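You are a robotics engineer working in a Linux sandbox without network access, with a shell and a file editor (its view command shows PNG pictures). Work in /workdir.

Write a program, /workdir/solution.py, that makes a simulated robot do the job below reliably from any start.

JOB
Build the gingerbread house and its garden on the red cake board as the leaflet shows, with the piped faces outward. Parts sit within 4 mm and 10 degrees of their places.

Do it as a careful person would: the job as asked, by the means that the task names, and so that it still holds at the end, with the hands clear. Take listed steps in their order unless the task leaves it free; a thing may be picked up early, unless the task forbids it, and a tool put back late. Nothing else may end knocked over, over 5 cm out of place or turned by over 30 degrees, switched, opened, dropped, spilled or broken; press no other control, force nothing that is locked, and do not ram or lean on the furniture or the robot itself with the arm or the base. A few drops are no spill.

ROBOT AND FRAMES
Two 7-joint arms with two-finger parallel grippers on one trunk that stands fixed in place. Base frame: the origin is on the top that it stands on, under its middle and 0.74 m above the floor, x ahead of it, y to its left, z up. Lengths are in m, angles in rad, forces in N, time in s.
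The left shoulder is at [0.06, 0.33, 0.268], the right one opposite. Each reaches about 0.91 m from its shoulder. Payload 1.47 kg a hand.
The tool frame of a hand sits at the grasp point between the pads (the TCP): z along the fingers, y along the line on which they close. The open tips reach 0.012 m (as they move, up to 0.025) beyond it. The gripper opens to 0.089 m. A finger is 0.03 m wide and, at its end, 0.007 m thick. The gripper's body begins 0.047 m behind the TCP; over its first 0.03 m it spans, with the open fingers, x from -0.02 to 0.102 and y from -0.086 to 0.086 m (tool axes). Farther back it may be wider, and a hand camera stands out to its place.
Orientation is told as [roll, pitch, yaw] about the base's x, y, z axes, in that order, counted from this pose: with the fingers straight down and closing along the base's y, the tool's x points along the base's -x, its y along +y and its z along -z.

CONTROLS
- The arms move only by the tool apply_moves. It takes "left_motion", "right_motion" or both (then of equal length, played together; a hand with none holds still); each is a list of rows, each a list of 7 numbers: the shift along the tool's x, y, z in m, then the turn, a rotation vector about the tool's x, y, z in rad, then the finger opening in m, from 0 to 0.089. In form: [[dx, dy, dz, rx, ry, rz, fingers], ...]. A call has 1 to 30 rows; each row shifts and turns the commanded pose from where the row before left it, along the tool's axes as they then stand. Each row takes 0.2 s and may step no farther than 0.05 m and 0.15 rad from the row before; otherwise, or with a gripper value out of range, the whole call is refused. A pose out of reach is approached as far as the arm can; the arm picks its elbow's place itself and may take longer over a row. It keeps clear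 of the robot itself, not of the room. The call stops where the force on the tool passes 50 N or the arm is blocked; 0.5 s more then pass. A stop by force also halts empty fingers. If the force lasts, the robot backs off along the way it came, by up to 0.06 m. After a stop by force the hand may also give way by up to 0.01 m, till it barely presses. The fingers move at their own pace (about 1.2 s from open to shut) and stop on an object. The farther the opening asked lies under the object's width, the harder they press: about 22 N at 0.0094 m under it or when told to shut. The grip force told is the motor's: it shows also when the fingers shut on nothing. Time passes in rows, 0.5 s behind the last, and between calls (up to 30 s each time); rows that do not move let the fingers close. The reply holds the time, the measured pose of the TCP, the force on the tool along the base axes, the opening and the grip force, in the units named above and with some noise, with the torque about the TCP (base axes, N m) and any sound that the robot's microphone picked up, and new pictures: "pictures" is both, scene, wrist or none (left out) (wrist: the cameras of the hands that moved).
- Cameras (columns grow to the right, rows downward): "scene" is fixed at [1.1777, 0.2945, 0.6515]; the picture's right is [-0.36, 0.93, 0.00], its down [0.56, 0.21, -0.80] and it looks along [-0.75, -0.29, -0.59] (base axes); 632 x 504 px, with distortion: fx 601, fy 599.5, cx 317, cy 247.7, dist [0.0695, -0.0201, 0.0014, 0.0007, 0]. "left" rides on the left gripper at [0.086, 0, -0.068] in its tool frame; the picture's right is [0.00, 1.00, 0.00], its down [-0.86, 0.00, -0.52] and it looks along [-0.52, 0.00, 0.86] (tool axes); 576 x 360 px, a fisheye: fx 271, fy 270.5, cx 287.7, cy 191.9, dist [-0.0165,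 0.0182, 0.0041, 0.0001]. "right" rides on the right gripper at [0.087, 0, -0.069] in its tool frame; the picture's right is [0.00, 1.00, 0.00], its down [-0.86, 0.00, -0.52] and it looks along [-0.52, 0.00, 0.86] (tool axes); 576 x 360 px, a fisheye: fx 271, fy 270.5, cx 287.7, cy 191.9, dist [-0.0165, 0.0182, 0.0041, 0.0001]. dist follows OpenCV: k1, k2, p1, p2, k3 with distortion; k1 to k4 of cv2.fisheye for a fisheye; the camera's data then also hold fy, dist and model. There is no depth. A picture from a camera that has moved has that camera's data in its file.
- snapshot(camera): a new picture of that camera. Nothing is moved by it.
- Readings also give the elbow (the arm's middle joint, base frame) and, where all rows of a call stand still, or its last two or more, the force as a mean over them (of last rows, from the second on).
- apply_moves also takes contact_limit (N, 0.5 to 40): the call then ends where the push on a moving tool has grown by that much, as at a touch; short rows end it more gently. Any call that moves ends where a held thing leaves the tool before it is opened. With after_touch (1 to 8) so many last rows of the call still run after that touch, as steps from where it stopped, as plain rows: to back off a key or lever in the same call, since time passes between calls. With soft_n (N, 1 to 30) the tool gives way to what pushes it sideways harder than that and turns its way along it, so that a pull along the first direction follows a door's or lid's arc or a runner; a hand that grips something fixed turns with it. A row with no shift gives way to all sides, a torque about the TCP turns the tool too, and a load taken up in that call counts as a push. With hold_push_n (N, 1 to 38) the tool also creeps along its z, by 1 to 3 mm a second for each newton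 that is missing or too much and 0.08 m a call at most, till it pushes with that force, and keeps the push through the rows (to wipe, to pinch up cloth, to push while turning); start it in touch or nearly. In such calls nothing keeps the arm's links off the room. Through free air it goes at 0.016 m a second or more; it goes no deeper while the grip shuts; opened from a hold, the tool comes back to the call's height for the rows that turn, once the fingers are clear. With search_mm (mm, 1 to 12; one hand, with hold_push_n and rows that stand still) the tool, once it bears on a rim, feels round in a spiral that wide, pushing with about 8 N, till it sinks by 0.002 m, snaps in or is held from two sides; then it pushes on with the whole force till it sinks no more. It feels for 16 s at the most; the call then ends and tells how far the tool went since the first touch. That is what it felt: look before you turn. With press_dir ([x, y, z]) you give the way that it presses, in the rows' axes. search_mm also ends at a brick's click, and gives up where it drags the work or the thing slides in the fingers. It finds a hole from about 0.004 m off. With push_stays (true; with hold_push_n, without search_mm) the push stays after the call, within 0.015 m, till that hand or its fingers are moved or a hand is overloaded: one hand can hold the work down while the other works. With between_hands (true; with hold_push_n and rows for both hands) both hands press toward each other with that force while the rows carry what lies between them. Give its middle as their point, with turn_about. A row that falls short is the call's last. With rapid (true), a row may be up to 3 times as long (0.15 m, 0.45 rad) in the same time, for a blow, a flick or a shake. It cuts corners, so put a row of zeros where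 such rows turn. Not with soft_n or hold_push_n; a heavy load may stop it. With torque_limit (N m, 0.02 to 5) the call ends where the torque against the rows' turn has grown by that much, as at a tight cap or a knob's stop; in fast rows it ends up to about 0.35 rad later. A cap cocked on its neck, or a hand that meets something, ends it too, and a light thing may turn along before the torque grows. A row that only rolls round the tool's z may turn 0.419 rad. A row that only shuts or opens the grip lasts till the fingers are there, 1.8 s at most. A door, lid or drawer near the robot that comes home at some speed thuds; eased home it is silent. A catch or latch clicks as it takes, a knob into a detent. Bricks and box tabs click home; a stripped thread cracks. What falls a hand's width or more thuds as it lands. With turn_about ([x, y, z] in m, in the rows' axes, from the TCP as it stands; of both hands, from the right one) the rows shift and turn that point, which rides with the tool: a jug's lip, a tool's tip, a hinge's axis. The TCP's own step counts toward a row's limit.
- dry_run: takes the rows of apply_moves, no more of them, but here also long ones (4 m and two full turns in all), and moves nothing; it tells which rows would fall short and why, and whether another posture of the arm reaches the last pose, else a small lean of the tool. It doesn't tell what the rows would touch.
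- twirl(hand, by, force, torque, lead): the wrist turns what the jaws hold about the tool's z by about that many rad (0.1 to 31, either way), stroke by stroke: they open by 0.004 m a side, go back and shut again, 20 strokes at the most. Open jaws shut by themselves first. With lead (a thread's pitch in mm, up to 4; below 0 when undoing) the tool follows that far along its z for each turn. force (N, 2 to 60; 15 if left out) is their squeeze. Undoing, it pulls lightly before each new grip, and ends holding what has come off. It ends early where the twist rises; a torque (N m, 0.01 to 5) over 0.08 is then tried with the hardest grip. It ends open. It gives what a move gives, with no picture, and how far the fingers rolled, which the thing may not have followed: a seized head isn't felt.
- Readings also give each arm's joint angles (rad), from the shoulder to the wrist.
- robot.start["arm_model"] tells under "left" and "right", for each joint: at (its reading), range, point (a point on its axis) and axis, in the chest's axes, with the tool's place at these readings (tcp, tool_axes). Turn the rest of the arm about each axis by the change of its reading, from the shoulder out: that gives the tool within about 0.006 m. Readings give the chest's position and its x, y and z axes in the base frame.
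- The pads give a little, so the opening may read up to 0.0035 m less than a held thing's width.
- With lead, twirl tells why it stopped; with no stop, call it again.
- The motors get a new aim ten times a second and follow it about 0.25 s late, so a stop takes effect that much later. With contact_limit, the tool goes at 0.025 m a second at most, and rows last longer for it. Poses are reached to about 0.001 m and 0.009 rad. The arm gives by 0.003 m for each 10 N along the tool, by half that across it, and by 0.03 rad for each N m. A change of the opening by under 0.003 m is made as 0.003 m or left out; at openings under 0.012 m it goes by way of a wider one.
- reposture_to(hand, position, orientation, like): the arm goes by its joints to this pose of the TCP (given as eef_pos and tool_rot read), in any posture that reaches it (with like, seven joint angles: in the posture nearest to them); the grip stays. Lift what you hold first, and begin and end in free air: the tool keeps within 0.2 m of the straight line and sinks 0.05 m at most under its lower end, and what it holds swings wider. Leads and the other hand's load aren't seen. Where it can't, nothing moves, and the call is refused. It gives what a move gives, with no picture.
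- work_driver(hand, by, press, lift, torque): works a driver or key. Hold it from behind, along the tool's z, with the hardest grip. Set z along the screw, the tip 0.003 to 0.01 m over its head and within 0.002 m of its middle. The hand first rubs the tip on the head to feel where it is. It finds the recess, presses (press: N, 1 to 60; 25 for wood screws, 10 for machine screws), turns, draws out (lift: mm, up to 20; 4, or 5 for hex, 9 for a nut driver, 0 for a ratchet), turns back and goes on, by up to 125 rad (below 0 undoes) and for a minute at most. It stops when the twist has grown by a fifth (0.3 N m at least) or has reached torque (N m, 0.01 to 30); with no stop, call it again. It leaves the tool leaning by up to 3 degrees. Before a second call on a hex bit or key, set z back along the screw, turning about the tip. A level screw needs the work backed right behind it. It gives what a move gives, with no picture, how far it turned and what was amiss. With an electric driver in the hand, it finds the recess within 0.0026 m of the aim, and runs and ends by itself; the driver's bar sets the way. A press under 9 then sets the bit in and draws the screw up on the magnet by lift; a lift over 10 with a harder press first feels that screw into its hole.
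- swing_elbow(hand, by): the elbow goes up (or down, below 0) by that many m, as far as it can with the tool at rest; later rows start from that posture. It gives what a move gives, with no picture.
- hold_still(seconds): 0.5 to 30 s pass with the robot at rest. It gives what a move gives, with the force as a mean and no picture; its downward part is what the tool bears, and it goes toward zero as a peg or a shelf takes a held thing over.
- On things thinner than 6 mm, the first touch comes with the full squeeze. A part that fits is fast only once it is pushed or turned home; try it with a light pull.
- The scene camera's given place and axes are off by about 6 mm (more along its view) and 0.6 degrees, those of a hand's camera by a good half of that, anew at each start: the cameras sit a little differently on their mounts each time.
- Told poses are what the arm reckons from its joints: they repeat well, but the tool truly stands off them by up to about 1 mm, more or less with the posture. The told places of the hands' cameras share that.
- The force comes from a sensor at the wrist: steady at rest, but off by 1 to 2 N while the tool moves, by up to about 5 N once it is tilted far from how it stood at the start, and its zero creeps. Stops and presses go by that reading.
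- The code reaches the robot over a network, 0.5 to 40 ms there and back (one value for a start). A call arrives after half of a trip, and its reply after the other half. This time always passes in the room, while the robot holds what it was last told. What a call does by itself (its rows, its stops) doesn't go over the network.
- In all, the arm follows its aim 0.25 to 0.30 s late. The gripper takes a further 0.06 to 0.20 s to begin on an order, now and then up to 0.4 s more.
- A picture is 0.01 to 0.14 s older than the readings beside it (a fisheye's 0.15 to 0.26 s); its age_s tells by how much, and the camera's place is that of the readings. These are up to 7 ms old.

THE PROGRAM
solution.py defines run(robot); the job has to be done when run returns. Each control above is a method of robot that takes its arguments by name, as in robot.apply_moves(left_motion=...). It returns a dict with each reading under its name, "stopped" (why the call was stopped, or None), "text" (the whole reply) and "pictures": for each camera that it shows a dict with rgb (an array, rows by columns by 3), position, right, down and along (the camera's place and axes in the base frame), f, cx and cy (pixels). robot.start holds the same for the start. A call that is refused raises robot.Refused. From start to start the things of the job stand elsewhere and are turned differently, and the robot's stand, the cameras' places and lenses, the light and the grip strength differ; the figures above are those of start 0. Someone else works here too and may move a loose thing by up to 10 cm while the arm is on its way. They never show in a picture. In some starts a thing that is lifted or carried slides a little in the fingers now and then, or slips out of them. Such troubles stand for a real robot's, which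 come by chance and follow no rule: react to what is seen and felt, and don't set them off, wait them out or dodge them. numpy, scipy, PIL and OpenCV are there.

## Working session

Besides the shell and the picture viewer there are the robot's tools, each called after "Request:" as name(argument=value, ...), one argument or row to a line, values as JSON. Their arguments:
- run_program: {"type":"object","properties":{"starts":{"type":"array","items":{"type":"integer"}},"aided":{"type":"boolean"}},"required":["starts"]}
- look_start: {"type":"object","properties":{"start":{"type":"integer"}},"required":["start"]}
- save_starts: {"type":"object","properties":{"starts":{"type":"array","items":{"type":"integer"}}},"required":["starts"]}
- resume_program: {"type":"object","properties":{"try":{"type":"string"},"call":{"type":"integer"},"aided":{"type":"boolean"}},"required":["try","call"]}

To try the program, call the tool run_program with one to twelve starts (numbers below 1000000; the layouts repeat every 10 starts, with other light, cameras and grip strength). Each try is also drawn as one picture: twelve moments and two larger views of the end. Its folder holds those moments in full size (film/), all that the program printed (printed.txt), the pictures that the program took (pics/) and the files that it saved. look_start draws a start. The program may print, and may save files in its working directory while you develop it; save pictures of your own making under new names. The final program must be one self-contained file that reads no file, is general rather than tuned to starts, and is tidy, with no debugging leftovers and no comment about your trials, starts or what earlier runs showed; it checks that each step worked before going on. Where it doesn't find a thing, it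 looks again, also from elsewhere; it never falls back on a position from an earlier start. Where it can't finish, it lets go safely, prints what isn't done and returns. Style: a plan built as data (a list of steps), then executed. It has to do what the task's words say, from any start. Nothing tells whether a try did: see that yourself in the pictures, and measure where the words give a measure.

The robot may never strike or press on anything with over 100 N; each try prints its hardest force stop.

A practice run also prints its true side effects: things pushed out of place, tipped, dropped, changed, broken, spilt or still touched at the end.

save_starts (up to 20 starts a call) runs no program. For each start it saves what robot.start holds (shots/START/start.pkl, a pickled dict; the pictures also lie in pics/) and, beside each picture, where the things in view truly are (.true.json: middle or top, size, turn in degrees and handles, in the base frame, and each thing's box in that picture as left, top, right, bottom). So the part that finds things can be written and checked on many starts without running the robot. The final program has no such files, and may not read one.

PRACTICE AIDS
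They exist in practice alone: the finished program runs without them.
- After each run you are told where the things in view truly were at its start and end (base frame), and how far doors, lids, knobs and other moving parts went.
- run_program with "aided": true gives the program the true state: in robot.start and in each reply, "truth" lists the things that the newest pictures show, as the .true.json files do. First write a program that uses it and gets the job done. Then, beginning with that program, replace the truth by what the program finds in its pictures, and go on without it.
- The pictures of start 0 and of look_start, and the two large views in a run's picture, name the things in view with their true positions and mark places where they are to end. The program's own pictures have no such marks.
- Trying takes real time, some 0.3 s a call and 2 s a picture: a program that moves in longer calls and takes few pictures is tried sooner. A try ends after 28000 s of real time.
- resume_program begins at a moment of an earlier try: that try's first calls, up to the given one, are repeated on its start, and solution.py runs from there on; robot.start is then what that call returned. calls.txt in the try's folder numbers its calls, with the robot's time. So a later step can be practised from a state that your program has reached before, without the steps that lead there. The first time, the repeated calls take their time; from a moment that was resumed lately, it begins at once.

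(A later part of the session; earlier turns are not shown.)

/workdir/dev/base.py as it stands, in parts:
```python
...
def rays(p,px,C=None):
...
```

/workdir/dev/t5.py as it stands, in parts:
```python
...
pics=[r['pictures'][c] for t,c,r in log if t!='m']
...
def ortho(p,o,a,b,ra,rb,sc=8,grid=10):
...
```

```bash
mkdir -p /workdir/src; cd /workdir/src; cat > a_geometry.py <<'EOF'
"""Builds the gingerbread house and its garden on the cake board, in the leaflet's order.

Every thing is modelled as convex pieces. The same models are fitted to the pictures to find
where things are, and checked against the hands to choose grasps and paths.
"""
from dataclasses import dataclass
from itertools import product

import cv2
import numpy as np
from scipy.optimize import least_squares
from scipy.spatial import ConvexHull, cKDTree
from scipy.spatial.transform import Rotation

MM = 0.001
DEG = np.pi / 180
inv = np.linalg.inv
norm = np.linalg.norm


# ---------------------------------------------------------------- poses and solids

def pose(rotation=np.eye(3), position=(0, 0, 0)):
    matrix = np.eye(4)
    matrix[:3, :3] = rotation
    matrix[:3, 3] = position
    return matrix


def shift(x=0.0, y=0.0, z=0.0):
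    """A translation, given in millimetres."""
    return pose(position=np.array([x, y, z]) * MM)


def turn(axis, degrees):
    return twist(np.r_[0, 0, 0, np.eye(3)["xyz".index(axis)] * degrees * DEG])


def twist(vector):
    """The pose with this translation and rotation vector."""
    return pose(cv2.Rodrigues(np.array(vector[3:6], float))[0], vector[:3])


def rotvec(matrix):
    return Rotation.from_matrix(matrix[:3, :3]).as_rotvec()


def moved(matrix, points):
    return np.asarray(points) @ matrix[:3, :3].T + matrix[:3, 3]


def unit(vectors):
    return vectors / (norm(vectors, axis=-1, keepdims=True) + 1e-12)


def about(point, matrix):
    """The same motion, carried out about the given point."""
    return pose(position=point) @ matrix @ pose(position=-np.asarray(point))


def box(xs, ys, zs):
    return np.array(list(product(xs, ys, zs)), float)


def along_segment(a, b, spacing):
    count = max(1, int(round(norm(b - a) / spacing)))
    return a + np.outer((np.arange(count) + 0.5) / count, b - a)


class Shape:
    """A solid of convex pieces (corner lists in mm), with lines of piping on it."""

    def __init__(self, colour, pieces, piping=(), spacing=3.0):
        self.colour = colour
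        pieces = [np.array(piece, float) * MM for piece in pieces]
        self.corners = np.vstack(pieces)
        self.low, self.high = self.corners.min(0), self.corners.max(0)
        self.centre = (self.low + self.high) / 2
        self.radius = norm(self.corners - self.centre, axis=1).max()
        self.middles = np.array([(p.min(0) + p.max(0)) / 2 for p in pieces])
        self.radii = np.array([norm(p - m, axis=1).max() for p, m in zip(pieces, self.middles)])
        faces, edges = [], []
        for piece in pieces:
            hull = ConvexHull(piece)
            faces.append(np.unique(hull.equations.round(7), axis=0))
            for face, neighbours in enumerate(hull.neighbors):
                for corner, other in enumerate(neighbours):
                    normals = hull.equations[[face, other], :3]
                    if other > face and normals[0] @ normals[1] < 0.9999:
                        a, b = piece[np.delete(hull.simplices[face], corner)]
                        edges += [(p, unit(b - a), *normals) for p in along_segment(a, b, spacing * MM)]
        most = max(map(len, faces))
        self.planes = np.array([np.resize(planes, (most, 4)) for planes in faces])
        self.edges = np.array(edges)  # point, tangent and the two faces' normals
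        self.points = np.vstack([self.corners, self.edges[:, 0]])
        strokes = [(a, b) for line in piping for a, b in zip(line[:-1] * MM, line[1:] * MM)]
        self.piping = np.array([(p, unit(b - a)) for a, b in strokes
                                for p in along_segment(a, b, 4 * MM)]).reshape(-1, 2, 3)

    def cast(self, origin, rays):
        """How far each unit ray goes until it meets the solid."""
        depth = np.full(len(rays), np.inf)
        offsets = self.middles - origin
        ray, piece = np.nonzero((offsets ** 2).sum(1) - (rays @ offsets.T) ** 2 < self.radii ** 2)
        slope = np.einsum("pkj,pj->pk", self.planes[piece, :, :3], rays[ray]) + 1e-15
        reach = -(self.planes @ np.r_[origin, 1])[piece] / slope
        enter = np.where(slope < 0, reach, -np.inf).max(1)
        hit = (enter > 0) & (enter < np.where(slope > 0, reach, np.inf).min(1))
        np.minimum.at(depth, ray[hit], enter[hit])
        return depth

    def distance(self, points, limit):
        """Each point's distance from the solid (negative inside), up to the limit."""
        result = np.full(len(points), limit)
        near = np.nonzero(((points > self.low - limit) & (points < self.high + limit)).all(1))[0]
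        point, piece = np.nonzero(norm(points[near, None] - self.middles, axis=2) < self.radii + limit)
        planes = self.planes[piece]
        height = np.einsum("pkj,pj->pk", planes[..., :3], points[near[point]]) + planes[..., 3]
        np.minimum.at(result, near[point], height.max(1))
        return result


@dataclass(eq=False)
class Body:
    """A shape at a pose in the base frame."""
    shape: Shape
    pose: np.ndarray

    @property
    def centre(self):
        return moved(self.pose, self.shape.centre)

    @property
    def points(self):
        return moved(self.pose, self.shape.points)


def gap(body, others, limit=0.01):
    """The least distance between a body and the others, up to the limit."""
    least = limit
    for other in others:
        if norm(body.centre - other.centre) < body.shape.radius + other.shape.radius + limit:
            relative = inv(other.pose) @ body.pose
            least = min(least, other.shape.distance(moved(relative, body.shape.points), limit).min(),
                        body.shape.distance(moved(inv(relative), other.shape.points), limit).min())
    return least


def cast(bodies, origin, rays):
    """The index of the body that each ray meets first (-1 for none), and how far off."""
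    depth, index = np.full(len(rays), np.inf), np.full(len(rays), -1)
    for number, body in enumerate(bodies):
        offset = body.centre - origin
        near = np.nonzero(offset @ offset - (rays @ offset) ** 2 < body.shape.radius ** 2)[0]
        if len(near):
            reach = body.shape.cast(moved(inv(body.pose), origin), rays[near] @ body.pose[:3, :3])
            closer = reach < depth[near]
            depth[near[closer]], index[near[closer]] = reach[closer], number
    return index, depth


EOF
cd ../dev; cat > t7.py <<'EOF'
from t5 import *
X=(1,0,0);Y=(0,1,0);Z=(0,0,1)
a=ortho(pics[21],(-235,36.5,10),X,Z,(-62,62),(-5,72))
b=ortho(pics[23],(-205,-28.5,10),X,Z,(-42,42),(-5,72))
c=ortho(pics[25],(0,-165,10),X,Z,(-62,62),(-10,30))
d=ortho(pics[24],(-190,-155,10),X,Z,(-70,14),(-10,30))
e=ortho(pics[12],(0,0,10),X,Y,(-416,416),(-210,160),2,50)
cv2.imwrite('../v/a.png',np.vstack([np.hstack([a,b])[:,:-1],np.hstack([c,d])[:,:-1],e]))
EOF
python3 t7.py
```

```text
(no output)
```

View /workdir/v/a.png

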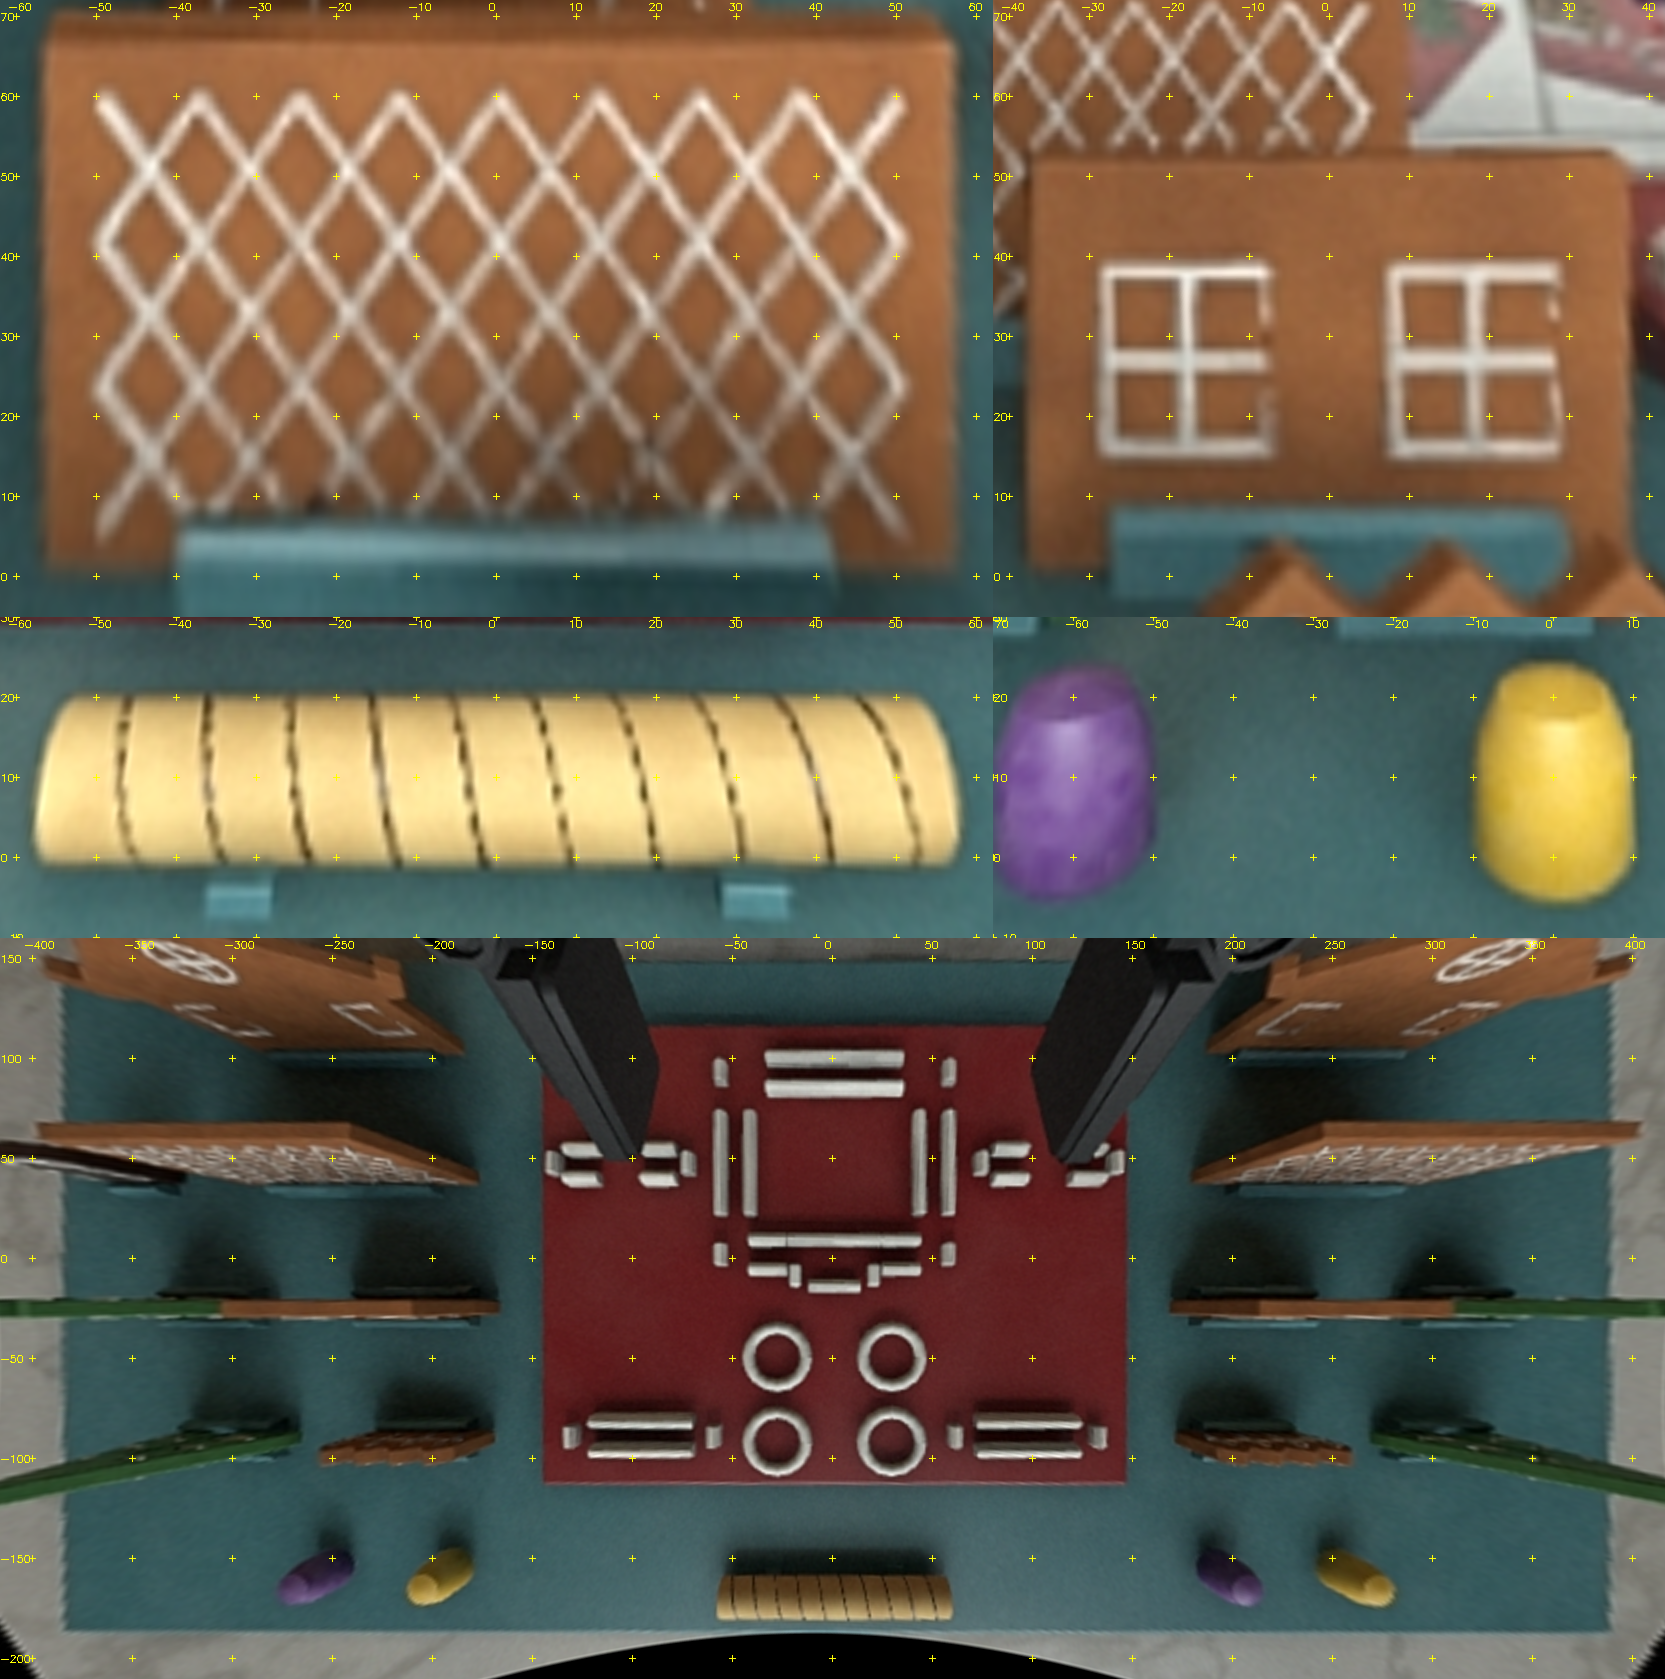

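```bash
cd /workdir && ls -la . src dev runs && cat src/a_geometry.py && cat dev/base.py
```

```text
.:
total 44
drwxr-xr-x  9 agent agent 4096 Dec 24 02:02 .
drwxr-xr-x 22 root  root  4096 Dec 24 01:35 ..
drwxr-xr-x  2 agent agent 4096 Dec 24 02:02 dev
drwxr-xr-x  2 agent agent 4096 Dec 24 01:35 pics
drwxr-xr-x 12 agent agent 4096 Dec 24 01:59 runs
drwxr-xr-x 22 agent agent 4096 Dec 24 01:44 shots
-rw-r--r--  1 agent agent 6913 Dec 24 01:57 solution.py
drwxr-xr-x  2 agent agent 4096 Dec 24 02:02 src
drwxr-xr-x  3 agent agent 4096 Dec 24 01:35 start0
drwxr-xr-x  2 agent agent 4096 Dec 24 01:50 v

dev:
total 68
drwxr-xr-x 2 agent agent 4096 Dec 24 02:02 .
drwxr-xr-x 9 agent agent 4096 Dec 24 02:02 ..
-rw-r--r-- 1 agent agent  278 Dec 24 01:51 D0.pkl
-rw-r--r-- 1 agent agent 3432 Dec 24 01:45 base.py
-rw-r--r-- 1 agent agent  806 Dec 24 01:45 e1.py
-rw-r--r-- 1 agent agent 1934 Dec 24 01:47 e2.py
-rw-r--r-- 1 agent agent 2006 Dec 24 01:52 e3.py
-rw-r--r-- 1 agent agent 1465 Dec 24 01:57 e4.py
-rw-r--r-- 1 agent agent  668 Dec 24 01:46 mont.py
-rw-r--r-- 1 agent agent 2016 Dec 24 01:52 mot0.py
-rw-r--r-- 1 agent agent 1834 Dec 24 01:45 t1.py
-rw-r--r-- 1 agent agent 1084 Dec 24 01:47 t2.py
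-rw-r--r-- 1 agent agent  837 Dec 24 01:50 t3.py
-rw-r--r-- 1 agent agent 1584 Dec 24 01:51 t4.py
-rw-r--r-- 1 agent agent 1882 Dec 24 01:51 t5.py
-rw-r--r-- 1 agent agent  735 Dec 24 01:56 t6.py
-rw-r--r-- 1 agent agent  410 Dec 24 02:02 t7.py

runs:
total 48
drwxr-xr-x 12 agent agent 4096 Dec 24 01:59 .
drwxr-xr-x  9 agent agent 4096 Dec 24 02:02 ..
drwxr-xr-x  3 agent agent 4096 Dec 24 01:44 002_start1
drwxr-xr-x  4 agent agent 4096 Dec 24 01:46 003_start0
drwxr-xr-x  4 agent agent 4096 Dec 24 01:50 004_start0
drwxr-xr-x  4 agent agent 4096 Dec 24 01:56 005_start0
drwxr-xr-x  4 agent agent 4096 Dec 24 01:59 006_start0
drwxr-xr-x  4 agent agent 4096 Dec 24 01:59 006_start1
drwxr-xr-x  4 agent agent 4096 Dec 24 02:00 006_start2
drwxr-xr-x  4 agent agent 4096 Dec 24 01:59 006_start3
drwxr-xr-x  4 agent agent 4096 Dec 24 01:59 006_start4
drwxr-xr-x  4 agent agent 4096 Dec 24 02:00 006_start6

src:
total 16
drwxr-xr-x 2 agent agent 4096 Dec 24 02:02 .
drwxr-xr-x 9 agent agent 4096 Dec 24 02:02 ..
-rw-r--r-- 1 agent agent 6337 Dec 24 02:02 a_geometry.py
"""Builds the gingerbread house and its garden on the cake board, in the leaflet's order.

Every thing is modelled as convex pieces. The same models are fitted to the pictures to find
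where things are, and checked against the hands to choose grasps and paths.
"""
from dataclasses import dataclass
from itertools import product

import cv2
import numpy as np
from scipy.optimize import least_squares
from scipy.spatial import ConvexHull, cKDTree
from scipy.spatial.transform import Rotation

MM = 0.001
DEG = np.pi / 180
inv = np.linalg.inv
norm = np.linalg.norm


# ---------------------------------------------------------------- poses and solids

def pose(rotation=np.eye(3), position=(0, 0, 0)):
    matrix = np.eye(4)
    matrix[:3, :3] = rotation
    matrix[:3, 3] = position
    return matrix


def shift(x=0.0, y=0.0, z=0.0):
    """A translation, given in millimetres."""
    return pose(position=np.array([x, y, z]) * MM)


def turn(axis, degrees):
    return twist(np.r_[0, 0, 0, np.eye(3)["xyz".index(axis)] * degrees * DEG])


def twist(vector):
    """The pose with this translation and rotation vector."""
    return pose(cv2.Rodrigues(np.array(vector[3:6], float))[0], vector[:3])


def rotvec(matrix):
    return Rotation.from_matrix(matrix[:3, :3]).as_rotvec()


def moved(matrix, points):
    return np.asarray(points) @ matrix[:3, :3].T + matrix[:3, 3]


def unit(vectors):
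    return vectors / (norm(vectors, axis=-1, keepdims=True) + 1e-12)


def about(point, matrix):
    """The same motion, carried out about the given point."""
    return pose(position=point) @ matrix @ pose(position=-np.asarray(point))


def box(xs, ys, zs):
    return np.array(list(product(xs, ys, zs)), float)


def along_segment(a, b, spacing):
    count = max(1, int(round(norm(b - a) / spacing)))
    return a + np.outer((np.arange(count) + 0.5) / count, b - a)


class Shape:
    """A solid of convex pieces (corner lists in mm), with lines of piping on it."""

    def __init__(self, colour, pieces, piping=(), spacing=3.0):
        self.colour = colour
        pieces = [np.array(piece, float) * MM for piece in pieces]
        self.corners = np.vstack(pieces)
        self.low, self.high = self.corners.min(0), self.corners.max(0)
        self.centre = (self.low + self.high) / 2
        self.radius = norm(self.corners - self.centre, axis=1).max()
        self.middles = np.array([(p.min(0) + p.max(0)) / 2 for p in pieces])
        self.radii = np.array([norm(p - m, axis=1).max() for p, m in zip(pieces, self.middles)])
        faces, edges = [], []
        for piece in pieces:
            hull = ConvexHull(piece)
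            faces.append(np.unique(hull.equations.round(7), axis=0))
            for face, neighbours in enumerate(hull.neighbors):
                for corner, other in enumerate(neighbours):
                    normals = hull.equations[[face, other], :3]
                    if other > face and normals[0] @ normals[1] < 0.9999:
                        a, b = piece[np.delete(hull.simplices[face], corner)]
                        edges += [(p, unit(b - a), *normals) for p in along_segment(a, b, spacing * MM)]
        most = max(map(len, faces))
        self.planes = np.array([np.resize(planes, (most, 4)) for planes in faces])
        self.edges = np.array(edges)  # point, tangent and the two faces' normals
        self.points = np.vstack([self.corners, self.edges[:, 0]])
        strokes = [(a, b) for line in piping for a, b in zip(line[:-1] * MM, line[1:] * MM)]
        self.piping = np.array([(p, unit(b - a)) for a, b in strokes
                                for p in along_segment(a, b, 4 * MM)]).reshape(-1, 2, 3)

    def cast(self, origin, rays):
        """How far each unit ray goes until it meets the solid."""
        depth = np.full(len(rays), np.inf)
        offsets = self.middles - origin
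        ray, piece = np.nonzero((offsets ** 2).sum(1) - (rays @ offsets.T) ** 2 < self.radii ** 2)
        slope = np.einsum("pkj,pj->pk", self.planes[piece, :, :3], rays[ray]) + 1e-15
        reach = -(self.planes @ np.r_[origin, 1])[piece] / slope
        enter = np.where(slope < 0, reach, -np.inf).max(1)
        hit = (enter > 0) & (enter < np.where(slope > 0, reach, np.inf).min(1))
        np.minimum.at(depth, ray[hit], enter[hit])
        return depth

    def distance(self, points, limit):
        """Each point's distance from the solid (negative inside), up to the limit."""
        result = np.full(len(points), limit)
        near = np.nonzero(((points > self.low - limit) & (points < self.high + limit)).all(1))[0]
        point, piece = np.nonzero(norm(points[near, None] - self.middles, axis=2) < self.radii + limit)
        planes = self.planes[piece]
        height = np.einsum("pkj,pj->pk", planes[..., :3], points[near[point]]) + planes[..., 3]
        np.minimum.at(result, near[point], height.max(1))
        return result


@dataclass(eq=False)
class Body:
    """A shape at a pose in the base frame."""
    shape: Shape
    pose: np.ndarray

    @property
    def centre(self):
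        return moved(self.pose, self.shape.centre)

    @property
    def points(self):
        return moved(self.pose, self.shape.points)


def gap(body, others, limit=0.01):
    """The least distance between a body and the others, up to the limit."""
    least = limit
    for other in others:
        if norm(body.centre - other.centre) < body.shape.radius + other.shape.radius + limit:
            relative = inv(other.pose) @ body.pose
            least = min(least, other.shape.distance(moved(relative, body.shape.points), limit).min(),
                        body.shape.distance(moved(inv(relative), other.shape.points), limit).min())
    return least


def cast(bodies, origin, rays):
    """The index of the body that each ray meets first (-1 for none), and how far off."""
    depth, index = np.full(len(rays), np.inf), np.full(len(rays), -1)
    for number, body in enumerate(bodies):
        offset = body.centre - origin
        near = np.nonzero(offset @ offset - (rays @ offset) ** 2 < body.shape.radius ** 2)[0]
        if len(near):
            reach = body.shape.cast(moved(inv(body.pose), origin), rays[near] @ body.pose[:3, :3])
            closer = reach < depth[near]
            depth[near[closer]], index[near[closer]] = reach[closer], number
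    return index, depth


import numpy as np, cv2, pickle, json, time
from scipy.spatial.transform import Rotation as Rot
from scipy.optimize import least_squares
DOWN = np.diag([-1.0, 1.0, -1.0])
def T(R=None, p=(0,0,0)):
    M=np.eye(4)
    if R is not None: M[:3,:3]=R
    M[:3,3]=p
    return M
def rz(a): return Rot.from_euler('z',a,degrees=True).as_matrix()
def ry(a): return Rot.from_euler('y',a,degrees=True).as_matrix()
def rx(a): return Rot.from_euler('x',a,degrees=True).as_matrix()
def app(M,P): return np.asarray(P)@M[:3,:3].T+M[:3,3]
inv=np.linalg.inv
def tool_pose(r,h): return T(Rot.from_euler('xyz',r[h+'_tool_rot']).as_matrix()@DOWN, r[h+'_eef_pos'])
def cam_pose(p):
    R=np.array([p['right'],p['down'],p['along']]).T
    u,_,vt=np.linalg.svd(R)
    return T(u@vt,p['position'])
def project(p,P,C=None):
    C=cam_pose(p) if C is None else C
    Q=(np.asarray(P,float)-C[:3,3])@C[:3,:3]
    d=p['dist']
    if p['model']=='fisheye':
        r=np.hypot(Q[...,0],Q[...,1])+1e-12; th=np.arctan2(r,Q[...,2]); t2=th*th
        s=th*(1+t2*(d[0]+t2*(d[1]+t2*(d[2]+t2*d[3]))))/r
        x,y=Q[...,0]*s,Q[...,1]*s
    else:
        a,b=Q[...,0]/Q[...,2],Q[...,1]/Q[...,2]; r2=a*a+b*b
        k=1+r2*(d[0]+r2*(d[1]+r2*d[4]))
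        x=a*k+2*d[2]*a*b+d[3]*(r2+2*a*a); y=b*k+d[2]*(r2+2*b*b)+2*d[3]*a*b
    return np.stack([p['f']*x+p['cx'],p['fy']*y+p['cy']],-1)
def rays(p,px,C=None):
    C=cam_pose(p) if C is None else C
    px=np.asarray(px,float); d=p['dist']
    x=(px[...,0]-p['cx'])/p['f']; y=(px[...,1]-p['cy'])/p['fy']
    if p['model']=='fisheye':
        r=np.hypot(x,y)+1e-12; th=r.copy()
        for _ in range(10):
            t2=th*th; th=r/(1+t2*(d[0]+t2*(d[1]+t2*(d[2]+t2*d[3]))))
        v=np.stack([x/r*np.sin(th),y/r*np.sin(th),np.cos(th)],-1)
    else:
        a,b=x.copy(),y.copy()
        for _ in range(10):
            r2=a*a+b*b;k=1+r2*(d[0]+r2*(d[1]+r2*d[4]))
            a,b=(x-2*d[2]*a*b-d[3]*(r2+2*a*a))/k,(y-d[2]*(r2+2*b*b)-2*d[3]*a*b)/k
        v=np.stack([a,b,np.ones_like(a)],-1); v/=np.linalg.norm(v,axis=-1,keepdims=True)
    return v@C[:3,:3].T
def triang(os,ds):
    A=np.zeros((3,3));b=np.zeros(3)
    for o,d in zip(os,ds):
        M=np.eye(3)-np.outer(d,d);A+=M;b+=M@o
    return np.linalg.solve(A,b)
class Kin:
    def __init__(s,start,h):
        m=start['arm_model'][h]; c=np.array(start['chest position'])
        s.at=np.array(m['at']); s.rng=np.array(m['range']); s.pt=np.array(m['point'])+c
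        s.ax=np.array(m['axis']); s.ax/=np.linalg.norm(s.ax,axis=1,keepdims=True)
        s.T0=T(Rot.from_matrix(np.array(m['tool_axes']).T).as_matrix(),np.array(m['tcp'])+c)
    def fk(s,q,full=False):
        M=np.eye(4);P=[];A=[]
        for i in range(7):
            P.append(app(M,s.pt[i]));A.append(M[:3,:3]@s.ax[i])
            R=cv2.Rodrigues(s.ax[i]*(q[i]-s.at[i]))[0]
            M=M@T(R,s.pt[i]-R@s.pt[i])
        M=M@s.T0
        return (M,np.array(P),np.array(A)) if full else M
    def ik(s,G,q0,n=100,margin=0.05):
        q=np.array(q0,float)
        for _ in range(n):
            M,P,A=s.fk(q,True)
            e=np.r_[G[:3,3]-M[:3,3],0.3*Rot.from_matrix(G[:3,:3]@M[:3,:3].T).as_rotvec()]
            if np.linalg.norm(e)<1e-4: return q,True
            J=np.vstack([np.cross(A,M[:3,3]-P).T,0.3*A.T])
            dq=J.T@np.linalg.solve(J@J.T+1e-4*np.eye(6),e)
            dq*=min(1,0.3/np.abs(dq).max())
            q=np.clip(q+dq,s.rng[:,0]+margin,s.rng[:,1]-margin)
        return q,False
```

```bash
cd /workdir && cat dev/mot0.py dev/t5.py dev/mont.py; cat solution.py; nproc; free -g
```

```text
class Bot:
    def __init__(s,robot):
        s.r=robot; s.last=robot.start; s.w={h:min(.089,robot.start[h+'_width']) for h in('left','right')}
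        s.log=[]
    def pose(s,h): return tool_pose(s.last,h)
    def rows(s,A,G,w,step=0.04,ang=0.14):
        rv=Rot.from_matrix(A[:3,:3].T@G[:3,:3]).as_rotvec(); d=G[:3,3]-A[:3,3]
        n=max(1,int(np.ceil(max(np.linalg.norm(d)/step,np.linalg.norm(rv)/ang))))
        out=[];R=A[:3,:3]
        for i in range(n):
            out.append([*map(float,R.T@d/n),*map(float,rv/n),float(w)]); R=R@Rot.from_rotvec(rv/n).as_matrix()
        return out
    def go(s,h,*Gs,w=None,step=0.04,**kw):
        if w is not None: s.w[h]=w
        A=s.pose(h);rows=[]
        for G in Gs: rows+=s.rows(A,G,s.w[h],step);A=G
        for i in range(0,len(rows),30):
            s.last=s.r.apply_moves(**{h+'_motion':rows[i:i+30]},**kw)
            if s.last['stopped']: print('STOPPED',s.last['stopped']);break
        E=inv(G)@s.pose(h)
        print(h,'t',s.last['time_s'],'err',np.round(E[:3,3]*1000,1),np.round(Rot.from_matrix(E[:3,:3]).as_rotvec(degrees=True),2),'q',s.last[h+'_joint angles'],'F',s.last[h+'_contact_force'],'w',s.last[h+'_width'],s.last[h+'_grip_force'])
        return s.last
    def snap(s,cam,tag=''):
        r=s.r.snapshot(camera=cam); s.log.append((tag,cam,r)); return r
    def save(s): pickle.dump(s.log,open('log.pkl','wb'))
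def truth_board(th):
    b=[t for t in th if t['name']=='red cake board'][0]
    g=sorted([tuple(t['centre']) for t in th if t['name']=='forked tree biscuit'])
    d=np.array(g[-1])-g[0]
    return T(rz(np.degrees(np.arctan2(d[1],d[0]))),[*b['centre'][:2],0])
def truth_board(th):
    nom=np.array([[0,0],[-235,105],[235,105],[-235,40],[235,40],[-205,-25],[205,-25],[-340,40],[-305,-25],[-295,-90],[-200,-90],[305,-25],[295,-90],[200,-90],[0,-165],[-190,-155]])/1000
    tr=np.array([t['centre'][:2] for t in th])
    s=least_squares(lambda x:(nom@rz(x[2])[:2,:2].T+x[:2]-tr).ravel(),[.45,.09,45]);return T(rz(s.x[2]),[*s.x[:2],0])
from base import *
exec(open('mot0.py').read())
log=pickle.load(open('../runs/004_start0/log.pkl','rb'))
pics=[r['pictures'][c] for t,c,r in log if t!='m']
D=pickle.load(open('D0.pkl','rb'))
th=json.load(open('../shots/0/pics/000_scene.true.json'))['things']
nom=np.array([[0,0],[-235,105],[235,105],[-235,40],[235,40],[-205,-25],[205,-25],[-340,40],[-305,-25],[-295,-90],[-200,-90],[305,-25],[295,-90],[200,-90],[0,-165],[-190,-155]])/1000
tr=np.array([t['centre'][:2] for t in th])
s=least_squares(lambda x:(nom@rz(x[2])[:2,:2].T+x[:2]-tr).ravel(),[.45,.09,45]);B=T(rz(s.x[2]),[*s.x[:2],0])
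def ortho(p,o,a,b,ra,rb,sc=8,grid=10):
    A,Bb=np.meshgrid(np.arange(ra[0]*sc,ra[1]*sc+1)/sc,np.arange(rb[1]*sc,rb[0]*sc-1,-1)/sc)
    P=(np.array(o)+A[...,None]*np.array(a)+Bb[...,None]*np.array(b))/1000
    m=project(p,app(B,P),cam_pose(p)@D).astype(np.float32)
    im=cv2.remap(p['rgb'][...,::-1].copy(),m[...,0],m[...,1],cv2.INTER_CUBIC)
    for x in range(-(-ra[0]//grid)*grid,ra[1]+1,grid):
        cv2.putText(im,str(x),((x-ra[0])*sc-8,10),0,0.35,(0,255,255))
        for y in range(-(-rb[0]//grid)*grid,rb[1]+1,grid):
            cv2.drawMarker(im,((x-ra[0])*sc,(rb[1]-y)*sc),(0,255,255),cv2.MARKER_CROSS,6)
            cv2.putText(im,str(y),(0,(rb[1]-y)*sc+4),0,0.35,(0,255,255))
    return im
if __name__=='__main__':
    print(s.x,np.round(s.fun.reshape(-1,2)*1000,1).tolist())
    X=(1,0,0);Y=(0,1,0);Z=(0,0,1)
    a=ortho(pics[20],(-235,101.5,10),X,Z,(-75,75),(-5,100))
    b=ortho(pics[23],(-295,-93.5,10),X,Z,(-35,35),(-5,100))
    c=ortho(pics[21],(-305,-28.5,10),X,Z,(-40,40),(-5,75))
    d=ortho(pics[20],(-340,36.5,10),X,Z,(-30,30),(-5,75))
    e=ortho(pics[23],(-200,-93.5,10),X,Z,(-40,40),(-5,75))
    cv2.imwrite('../v/a.png',np.vstack([np.hstack([a,b]),np.hstack([c,d,e])[:,:-1]]))
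    cv2.imwrite('../v/b.png',ortho(pics[12],(0,0,30),X,Y,(-145,145),(-115,115),6))
import sys,cv2,numpy as np
# mont.py out cols scale rot files...
out,cols,sc,rot=sys.argv[1],int(sys.argv[2]),float(sys.argv[3]),int(sys.argv[4])
ims=[]
for f in sys.argv[5:]:
    im=cv2.imread(f)
    if rot and 'scene' not in f: im=im[::-1,::-1].copy()
    im=cv2.resize(im,None,fx=sc,fy=sc,interpolation=cv2.INTER_CUBIC if sc>=1 else cv2.INTER_AREA)
    cv2.putText(im,f.split('/')[-1],(4,14),0,0.5,(0,255,255),1); ims.append(im)
H=max(i.shape[0] for i in ims);W=max(i.shape[1] for i in ims)
rows=-(-len(ims)//cols);M=np.zeros((rows*H,cols*W,3),np.uint8)
for k,i in enumerate(ims): M[k//cols*H:k//cols*H+i.shape[0],k%cols*W:k%cols*W+i.shape[1]]=i
cv2.imwrite(out,M)
import numpy as np, cv2, pickle, json, time
from scipy.spatial.transform import Rotation as Rot
from scipy.optimize import least_squares
DOWN = np.diag([-1.0, 1.0, -1.0])
def T(R=None, p=(0,0,0)):
    M=np.eye(4)
    if R is not None: M[:3,:3]=R
    M[:3,3]=p
    return M
def rz(a): return Rot.from_euler('z',a,degrees=True).as_matrix()
def ry(a): return Rot.from_euler('y',a,degrees=True).as_matrix()
def rx(a): return Rot.from_euler('x',a,degrees=True).as_matrix()
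def app(M,P): return np.asarray(P)@M[:3,:3].T+M[:3,3]
inv=np.linalg.inv
def tool_pose(r,h): return T(Rot.from_euler('xyz',r[h+'_tool_rot']).as_matrix()@DOWN, r[h+'_eef_pos'])
def cam_pose(p):
    R=np.array([p['right'],p['down'],p['along']]).T
    u,_,vt=np.linalg.svd(R)
    return T(u@vt,p['position'])
def project(p,P,C=None):
    C=cam_pose(p) if C is None else C
    Q=(np.asarray(P,float)-C[:3,3])@C[:3,:3]
    d=p['dist']
    if p['model']=='fisheye':
        r=np.hypot(Q[...,0],Q[...,1])+1e-12; th=np.arctan2(r,Q[...,2]); t2=th*th
        s=th*(1+t2*(d[0]+t2*(d[1]+t2*(d[2]+t2*d[3]))))/r
        x,y=Q[...,0]*s,Q[...,1]*s
    else:
        a,b=Q[...,0]/Q[...,2],Q[...,1]/Q[...,2]; r2=a*a+b*b
        k=1+r2*(d[0]+r2*(d[1]+r2*d[4]))
        x=a*k+2*d[2]*a*b+d[3]*(r2+2*a*a); y=b*k+d[2]*(r2+2*b*b)+2*d[3]*a*b
    return np.stack([p['f']*x+p['cx'],p['fy']*y+p['cy']],-1)
def rays(p,px,C=None):
    C=cam_pose(p) if C is None else C
    px=np.asarray(px,float); d=p['dist']
    x=(px[...,0]-p['cx'])/p['f']; y=(px[...,1]-p['cy'])/p['fy']
    if p['model']=='fisheye':
        r=np.hypot(x,y)+1e-12; th=r.copy()
        for _ in range(10):
            t2=th*th; th=r/(1+t2*(d[0]+t2*(d[1]+t2*(d[2]+t2*d[3]))))
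        v=np.stack([x/r*np.sin(th),y/r*np.sin(th),np.cos(th)],-1)
    else:
        a,b=x.copy(),y.copy()
        for _ in range(10):
            r2=a*a+b*b;k=1+r2*(d[0]+r2*(d[1]+r2*d[4]))
            a,b=(x-2*d[2]*a*b-d[3]*(r2+2*a*a))/k,(y-d[2]*(r2+2*b*b)-2*d[3]*a*b)/k
        v=np.stack([a,b,np.ones_like(a)],-1); v/=np.linalg.norm(v,axis=-1,keepdims=True)
    return v@C[:3,:3].T
def triang(os,ds):
    A=np.zeros((3,3));b=np.zeros(3)
    for o,d in zip(os,ds):
        M=np.eye(3)-np.outer(d,d);A+=M;b+=M@o
    return np.linalg.solve(A,b)
class Kin:
    def __init__(s,start,h):
        m=start['arm_model'][h]; c=np.array(start['chest position'])
        s.at=np.array(m['at']); s.rng=np.array(m['range']); s.pt=np.array(m['point'])+c
        s.ax=np.array(m['axis']); s.ax/=np.linalg.norm(s.ax,axis=1,keepdims=True)
        s.T0=T(Rot.from_matrix(np.array(m['tool_axes']).T).as_matrix(),np.array(m['tcp'])+c)
    def fk(s,q,full=False):
        M=np.eye(4);P=[];A=[]
        for i in range(7):
            P.append(app(M,s.pt[i]));A.append(M[:3,:3]@s.ax[i])
            R=cv2.Rodrigues(s.ax[i]*(q[i]-s.at[i]))[0]
            M=M@T(R,s.pt[i]-R@s.pt[i])
        M=M@s.T0
        return (M,np.array(P),np.array(A)) if full else M
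    def ik(s,G,q0,n=100,margin=0.05):
        q=np.array(q0,float)
        for _ in range(n):
            M,P,A=s.fk(q,True)
            e=np.r_[G[:3,3]-M[:3,3],0.3*Rot.from_matrix(G[:3,:3]@M[:3,:3].T).as_rotvec()]
            if np.linalg.norm(e)<1e-4: return q,True
            J=np.vstack([np.cross(A,M[:3,3]-P).T,0.3*A.T])
            dq=J.T@np.linalg.solve(J@J.T+1e-4*np.eye(6),e)
            dq*=min(1,0.3/np.abs(dq).max())
            q=np.clip(q+dq,s.rng[:,0]+margin,s.rng[:,1]-margin)
        return q,False
class Bot:
    def __init__(s,robot):
        s.r=robot; s.last=robot.start; s.w={h:min(.089,robot.start[h+'_width']) for h in('left','right')}
        s.log=[]
    def pose(s,h): return tool_pose(s.last,h)
    def rows(s,A,G,w,step=0.04,ang=0.14):
        rv=Rot.from_matrix(A[:3,:3].T@G[:3,:3]).as_rotvec(); d=G[:3,3]-A[:3,3]
        n=max(1,int(np.ceil(max(np.linalg.norm(d)/step,np.linalg.norm(rv)/ang))))
        out=[];R=A[:3,:3]
        for i in range(n):
            out.append([*map(float,R.T@d/n),*map(float,rv/n),float(w)]); R=R@Rot.from_rotvec(rv/n).as_matrix()
        return out
    def go(s,h,*Gs,w=None,step=0.04,**kw):
        if w is not None: s.w[h]=w
        A=s.pose(h);rows=[]
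        for G in Gs: rows+=s.rows(A,G,s.w[h],step);A=G
        for i in range(0,len(rows),30):
            s.last=s.r.apply_moves(**{h+'_motion':rows[i:i+30]},**kw)
            if s.last['stopped']: print('STOPPED',s.last['stopped']);break
        E=inv(G)@s.pose(h)
        print(h,'t',s.last['time_s'],'err',np.round(E[:3,3]*1000,1),np.round(Rot.from_matrix(E[:3,:3]).as_rotvec(degrees=True),2),'q',s.last[h+'_joint angles'],'F',s.last[h+'_contact_force'],'w',s.last[h+'_width'],s.last[h+'_grip_force'])
        return s.last
    def snap(s,cam,tag=''):
        r=s.r.snapshot(camera=cam); s.log.append((tag,cam,r)); return r
    def save(s): pickle.dump(s.log,open('log.pkl','wb'))
def truth_board(th):
    b=[t for t in th if t['name']=='red cake board'][0]
    g=sorted([tuple(t['centre']) for t in th if t['name']=='forked tree biscuit'])
    d=np.array(g[-1])-g[0]
    return T(rz(np.degrees(np.arctan2(d[1],d[0]))),[*b['centre'][:2],0])
def truth_board(th):
    nom=np.array([[0,0],[-235,105],[235,105],[-235,40],[235,40],[-205,-25],[205,-25],[-340,40],[-305,-25],[-295,-90],[-200,-90],[305,-25],[295,-90],[200,-90],[0,-165],[-190,-155]])/1000
    tr=np.array([t['centre'][:2] for t in th])
    s=least_squares(lambda x:(nom@rz(x[2])[:2,:2].T+x[:2]-tr).ravel(),[.45,.09,45]);return T(rz(s.x[2]),[*s.x[:2],0])
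def run(robot):
    import os
    print(os.getcwd(),os.cpu_count(),time.time())
    h='right'
    A=tool_pose(robot.start,h);Cm=A.copy()
    def mv(d,n=1,**kw):
        nonlocal Cm
        t=time.time()
        row=[*[x/1000 for x in d[:3]],*np.radians(d[3:]).tolist(),0.089]
        r=robot.apply_moves(right_motion=[row]*n,**kw)
        for i in range(n): Cm=Cm@T(Rot.from_rotvec(row[3:6]).as_matrix(),row[:3])
        E=inv(Cm)@tool_pose(r,h)
        print(d,n,'err',np.round(E[:3,3]*1000,1),np.round(Rot.from_matrix(E[:3,:3]).as_rotvec(degrees=True),2),r['time_s'],round(time.time()-t,1))
    mv([0,0,0,0,0,0])
    mv([10,10,-20,0,0,5],3)
    for i in range(2): mv([0,0,0,0,0,0])
    for i in range(6): mv([0.2,0,0,0,0,0])
    for i in range(6): mv([-0.2,0,0,0,0,0])
    for i in range(3): mv([0,0.5,0,0,0,0])
    for i in range(6): mv([0,0,2,0,0,0])
    for i in range(3): mv([0,0,2,0,0,0],5)
    for i in range(3): mv([0,0,-10,0,0,0])
    for i in range(3): mv([0,0,2,0,0,0],3,contact_limit=3)
    for i in range(4): mv([0,0,0,0,0,0.2])
    mv([3,0,0,0,0,3],20)
    t=time.time();robot.snapshot(camera='right');print(time.time()-t)
    t=time.time();robot.snapshot(camera='right');print(time.time()-t)
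    t=time.time();robot.snapshot(camera='scene');print(time.time()-t)
    t=time.time();robot.hold_still(seconds=3);print(time.time()-t)
    t=time.time();a=np.random.rand(500,500)
    while time.time()-t<3: a@a
    mv([0,0,0,0,0,0])
    print(time.time())
2
               total        used        free      shared  buff/cache   available
Mem:               3           0           3           0           0           3
Swap:              0           0           0
```

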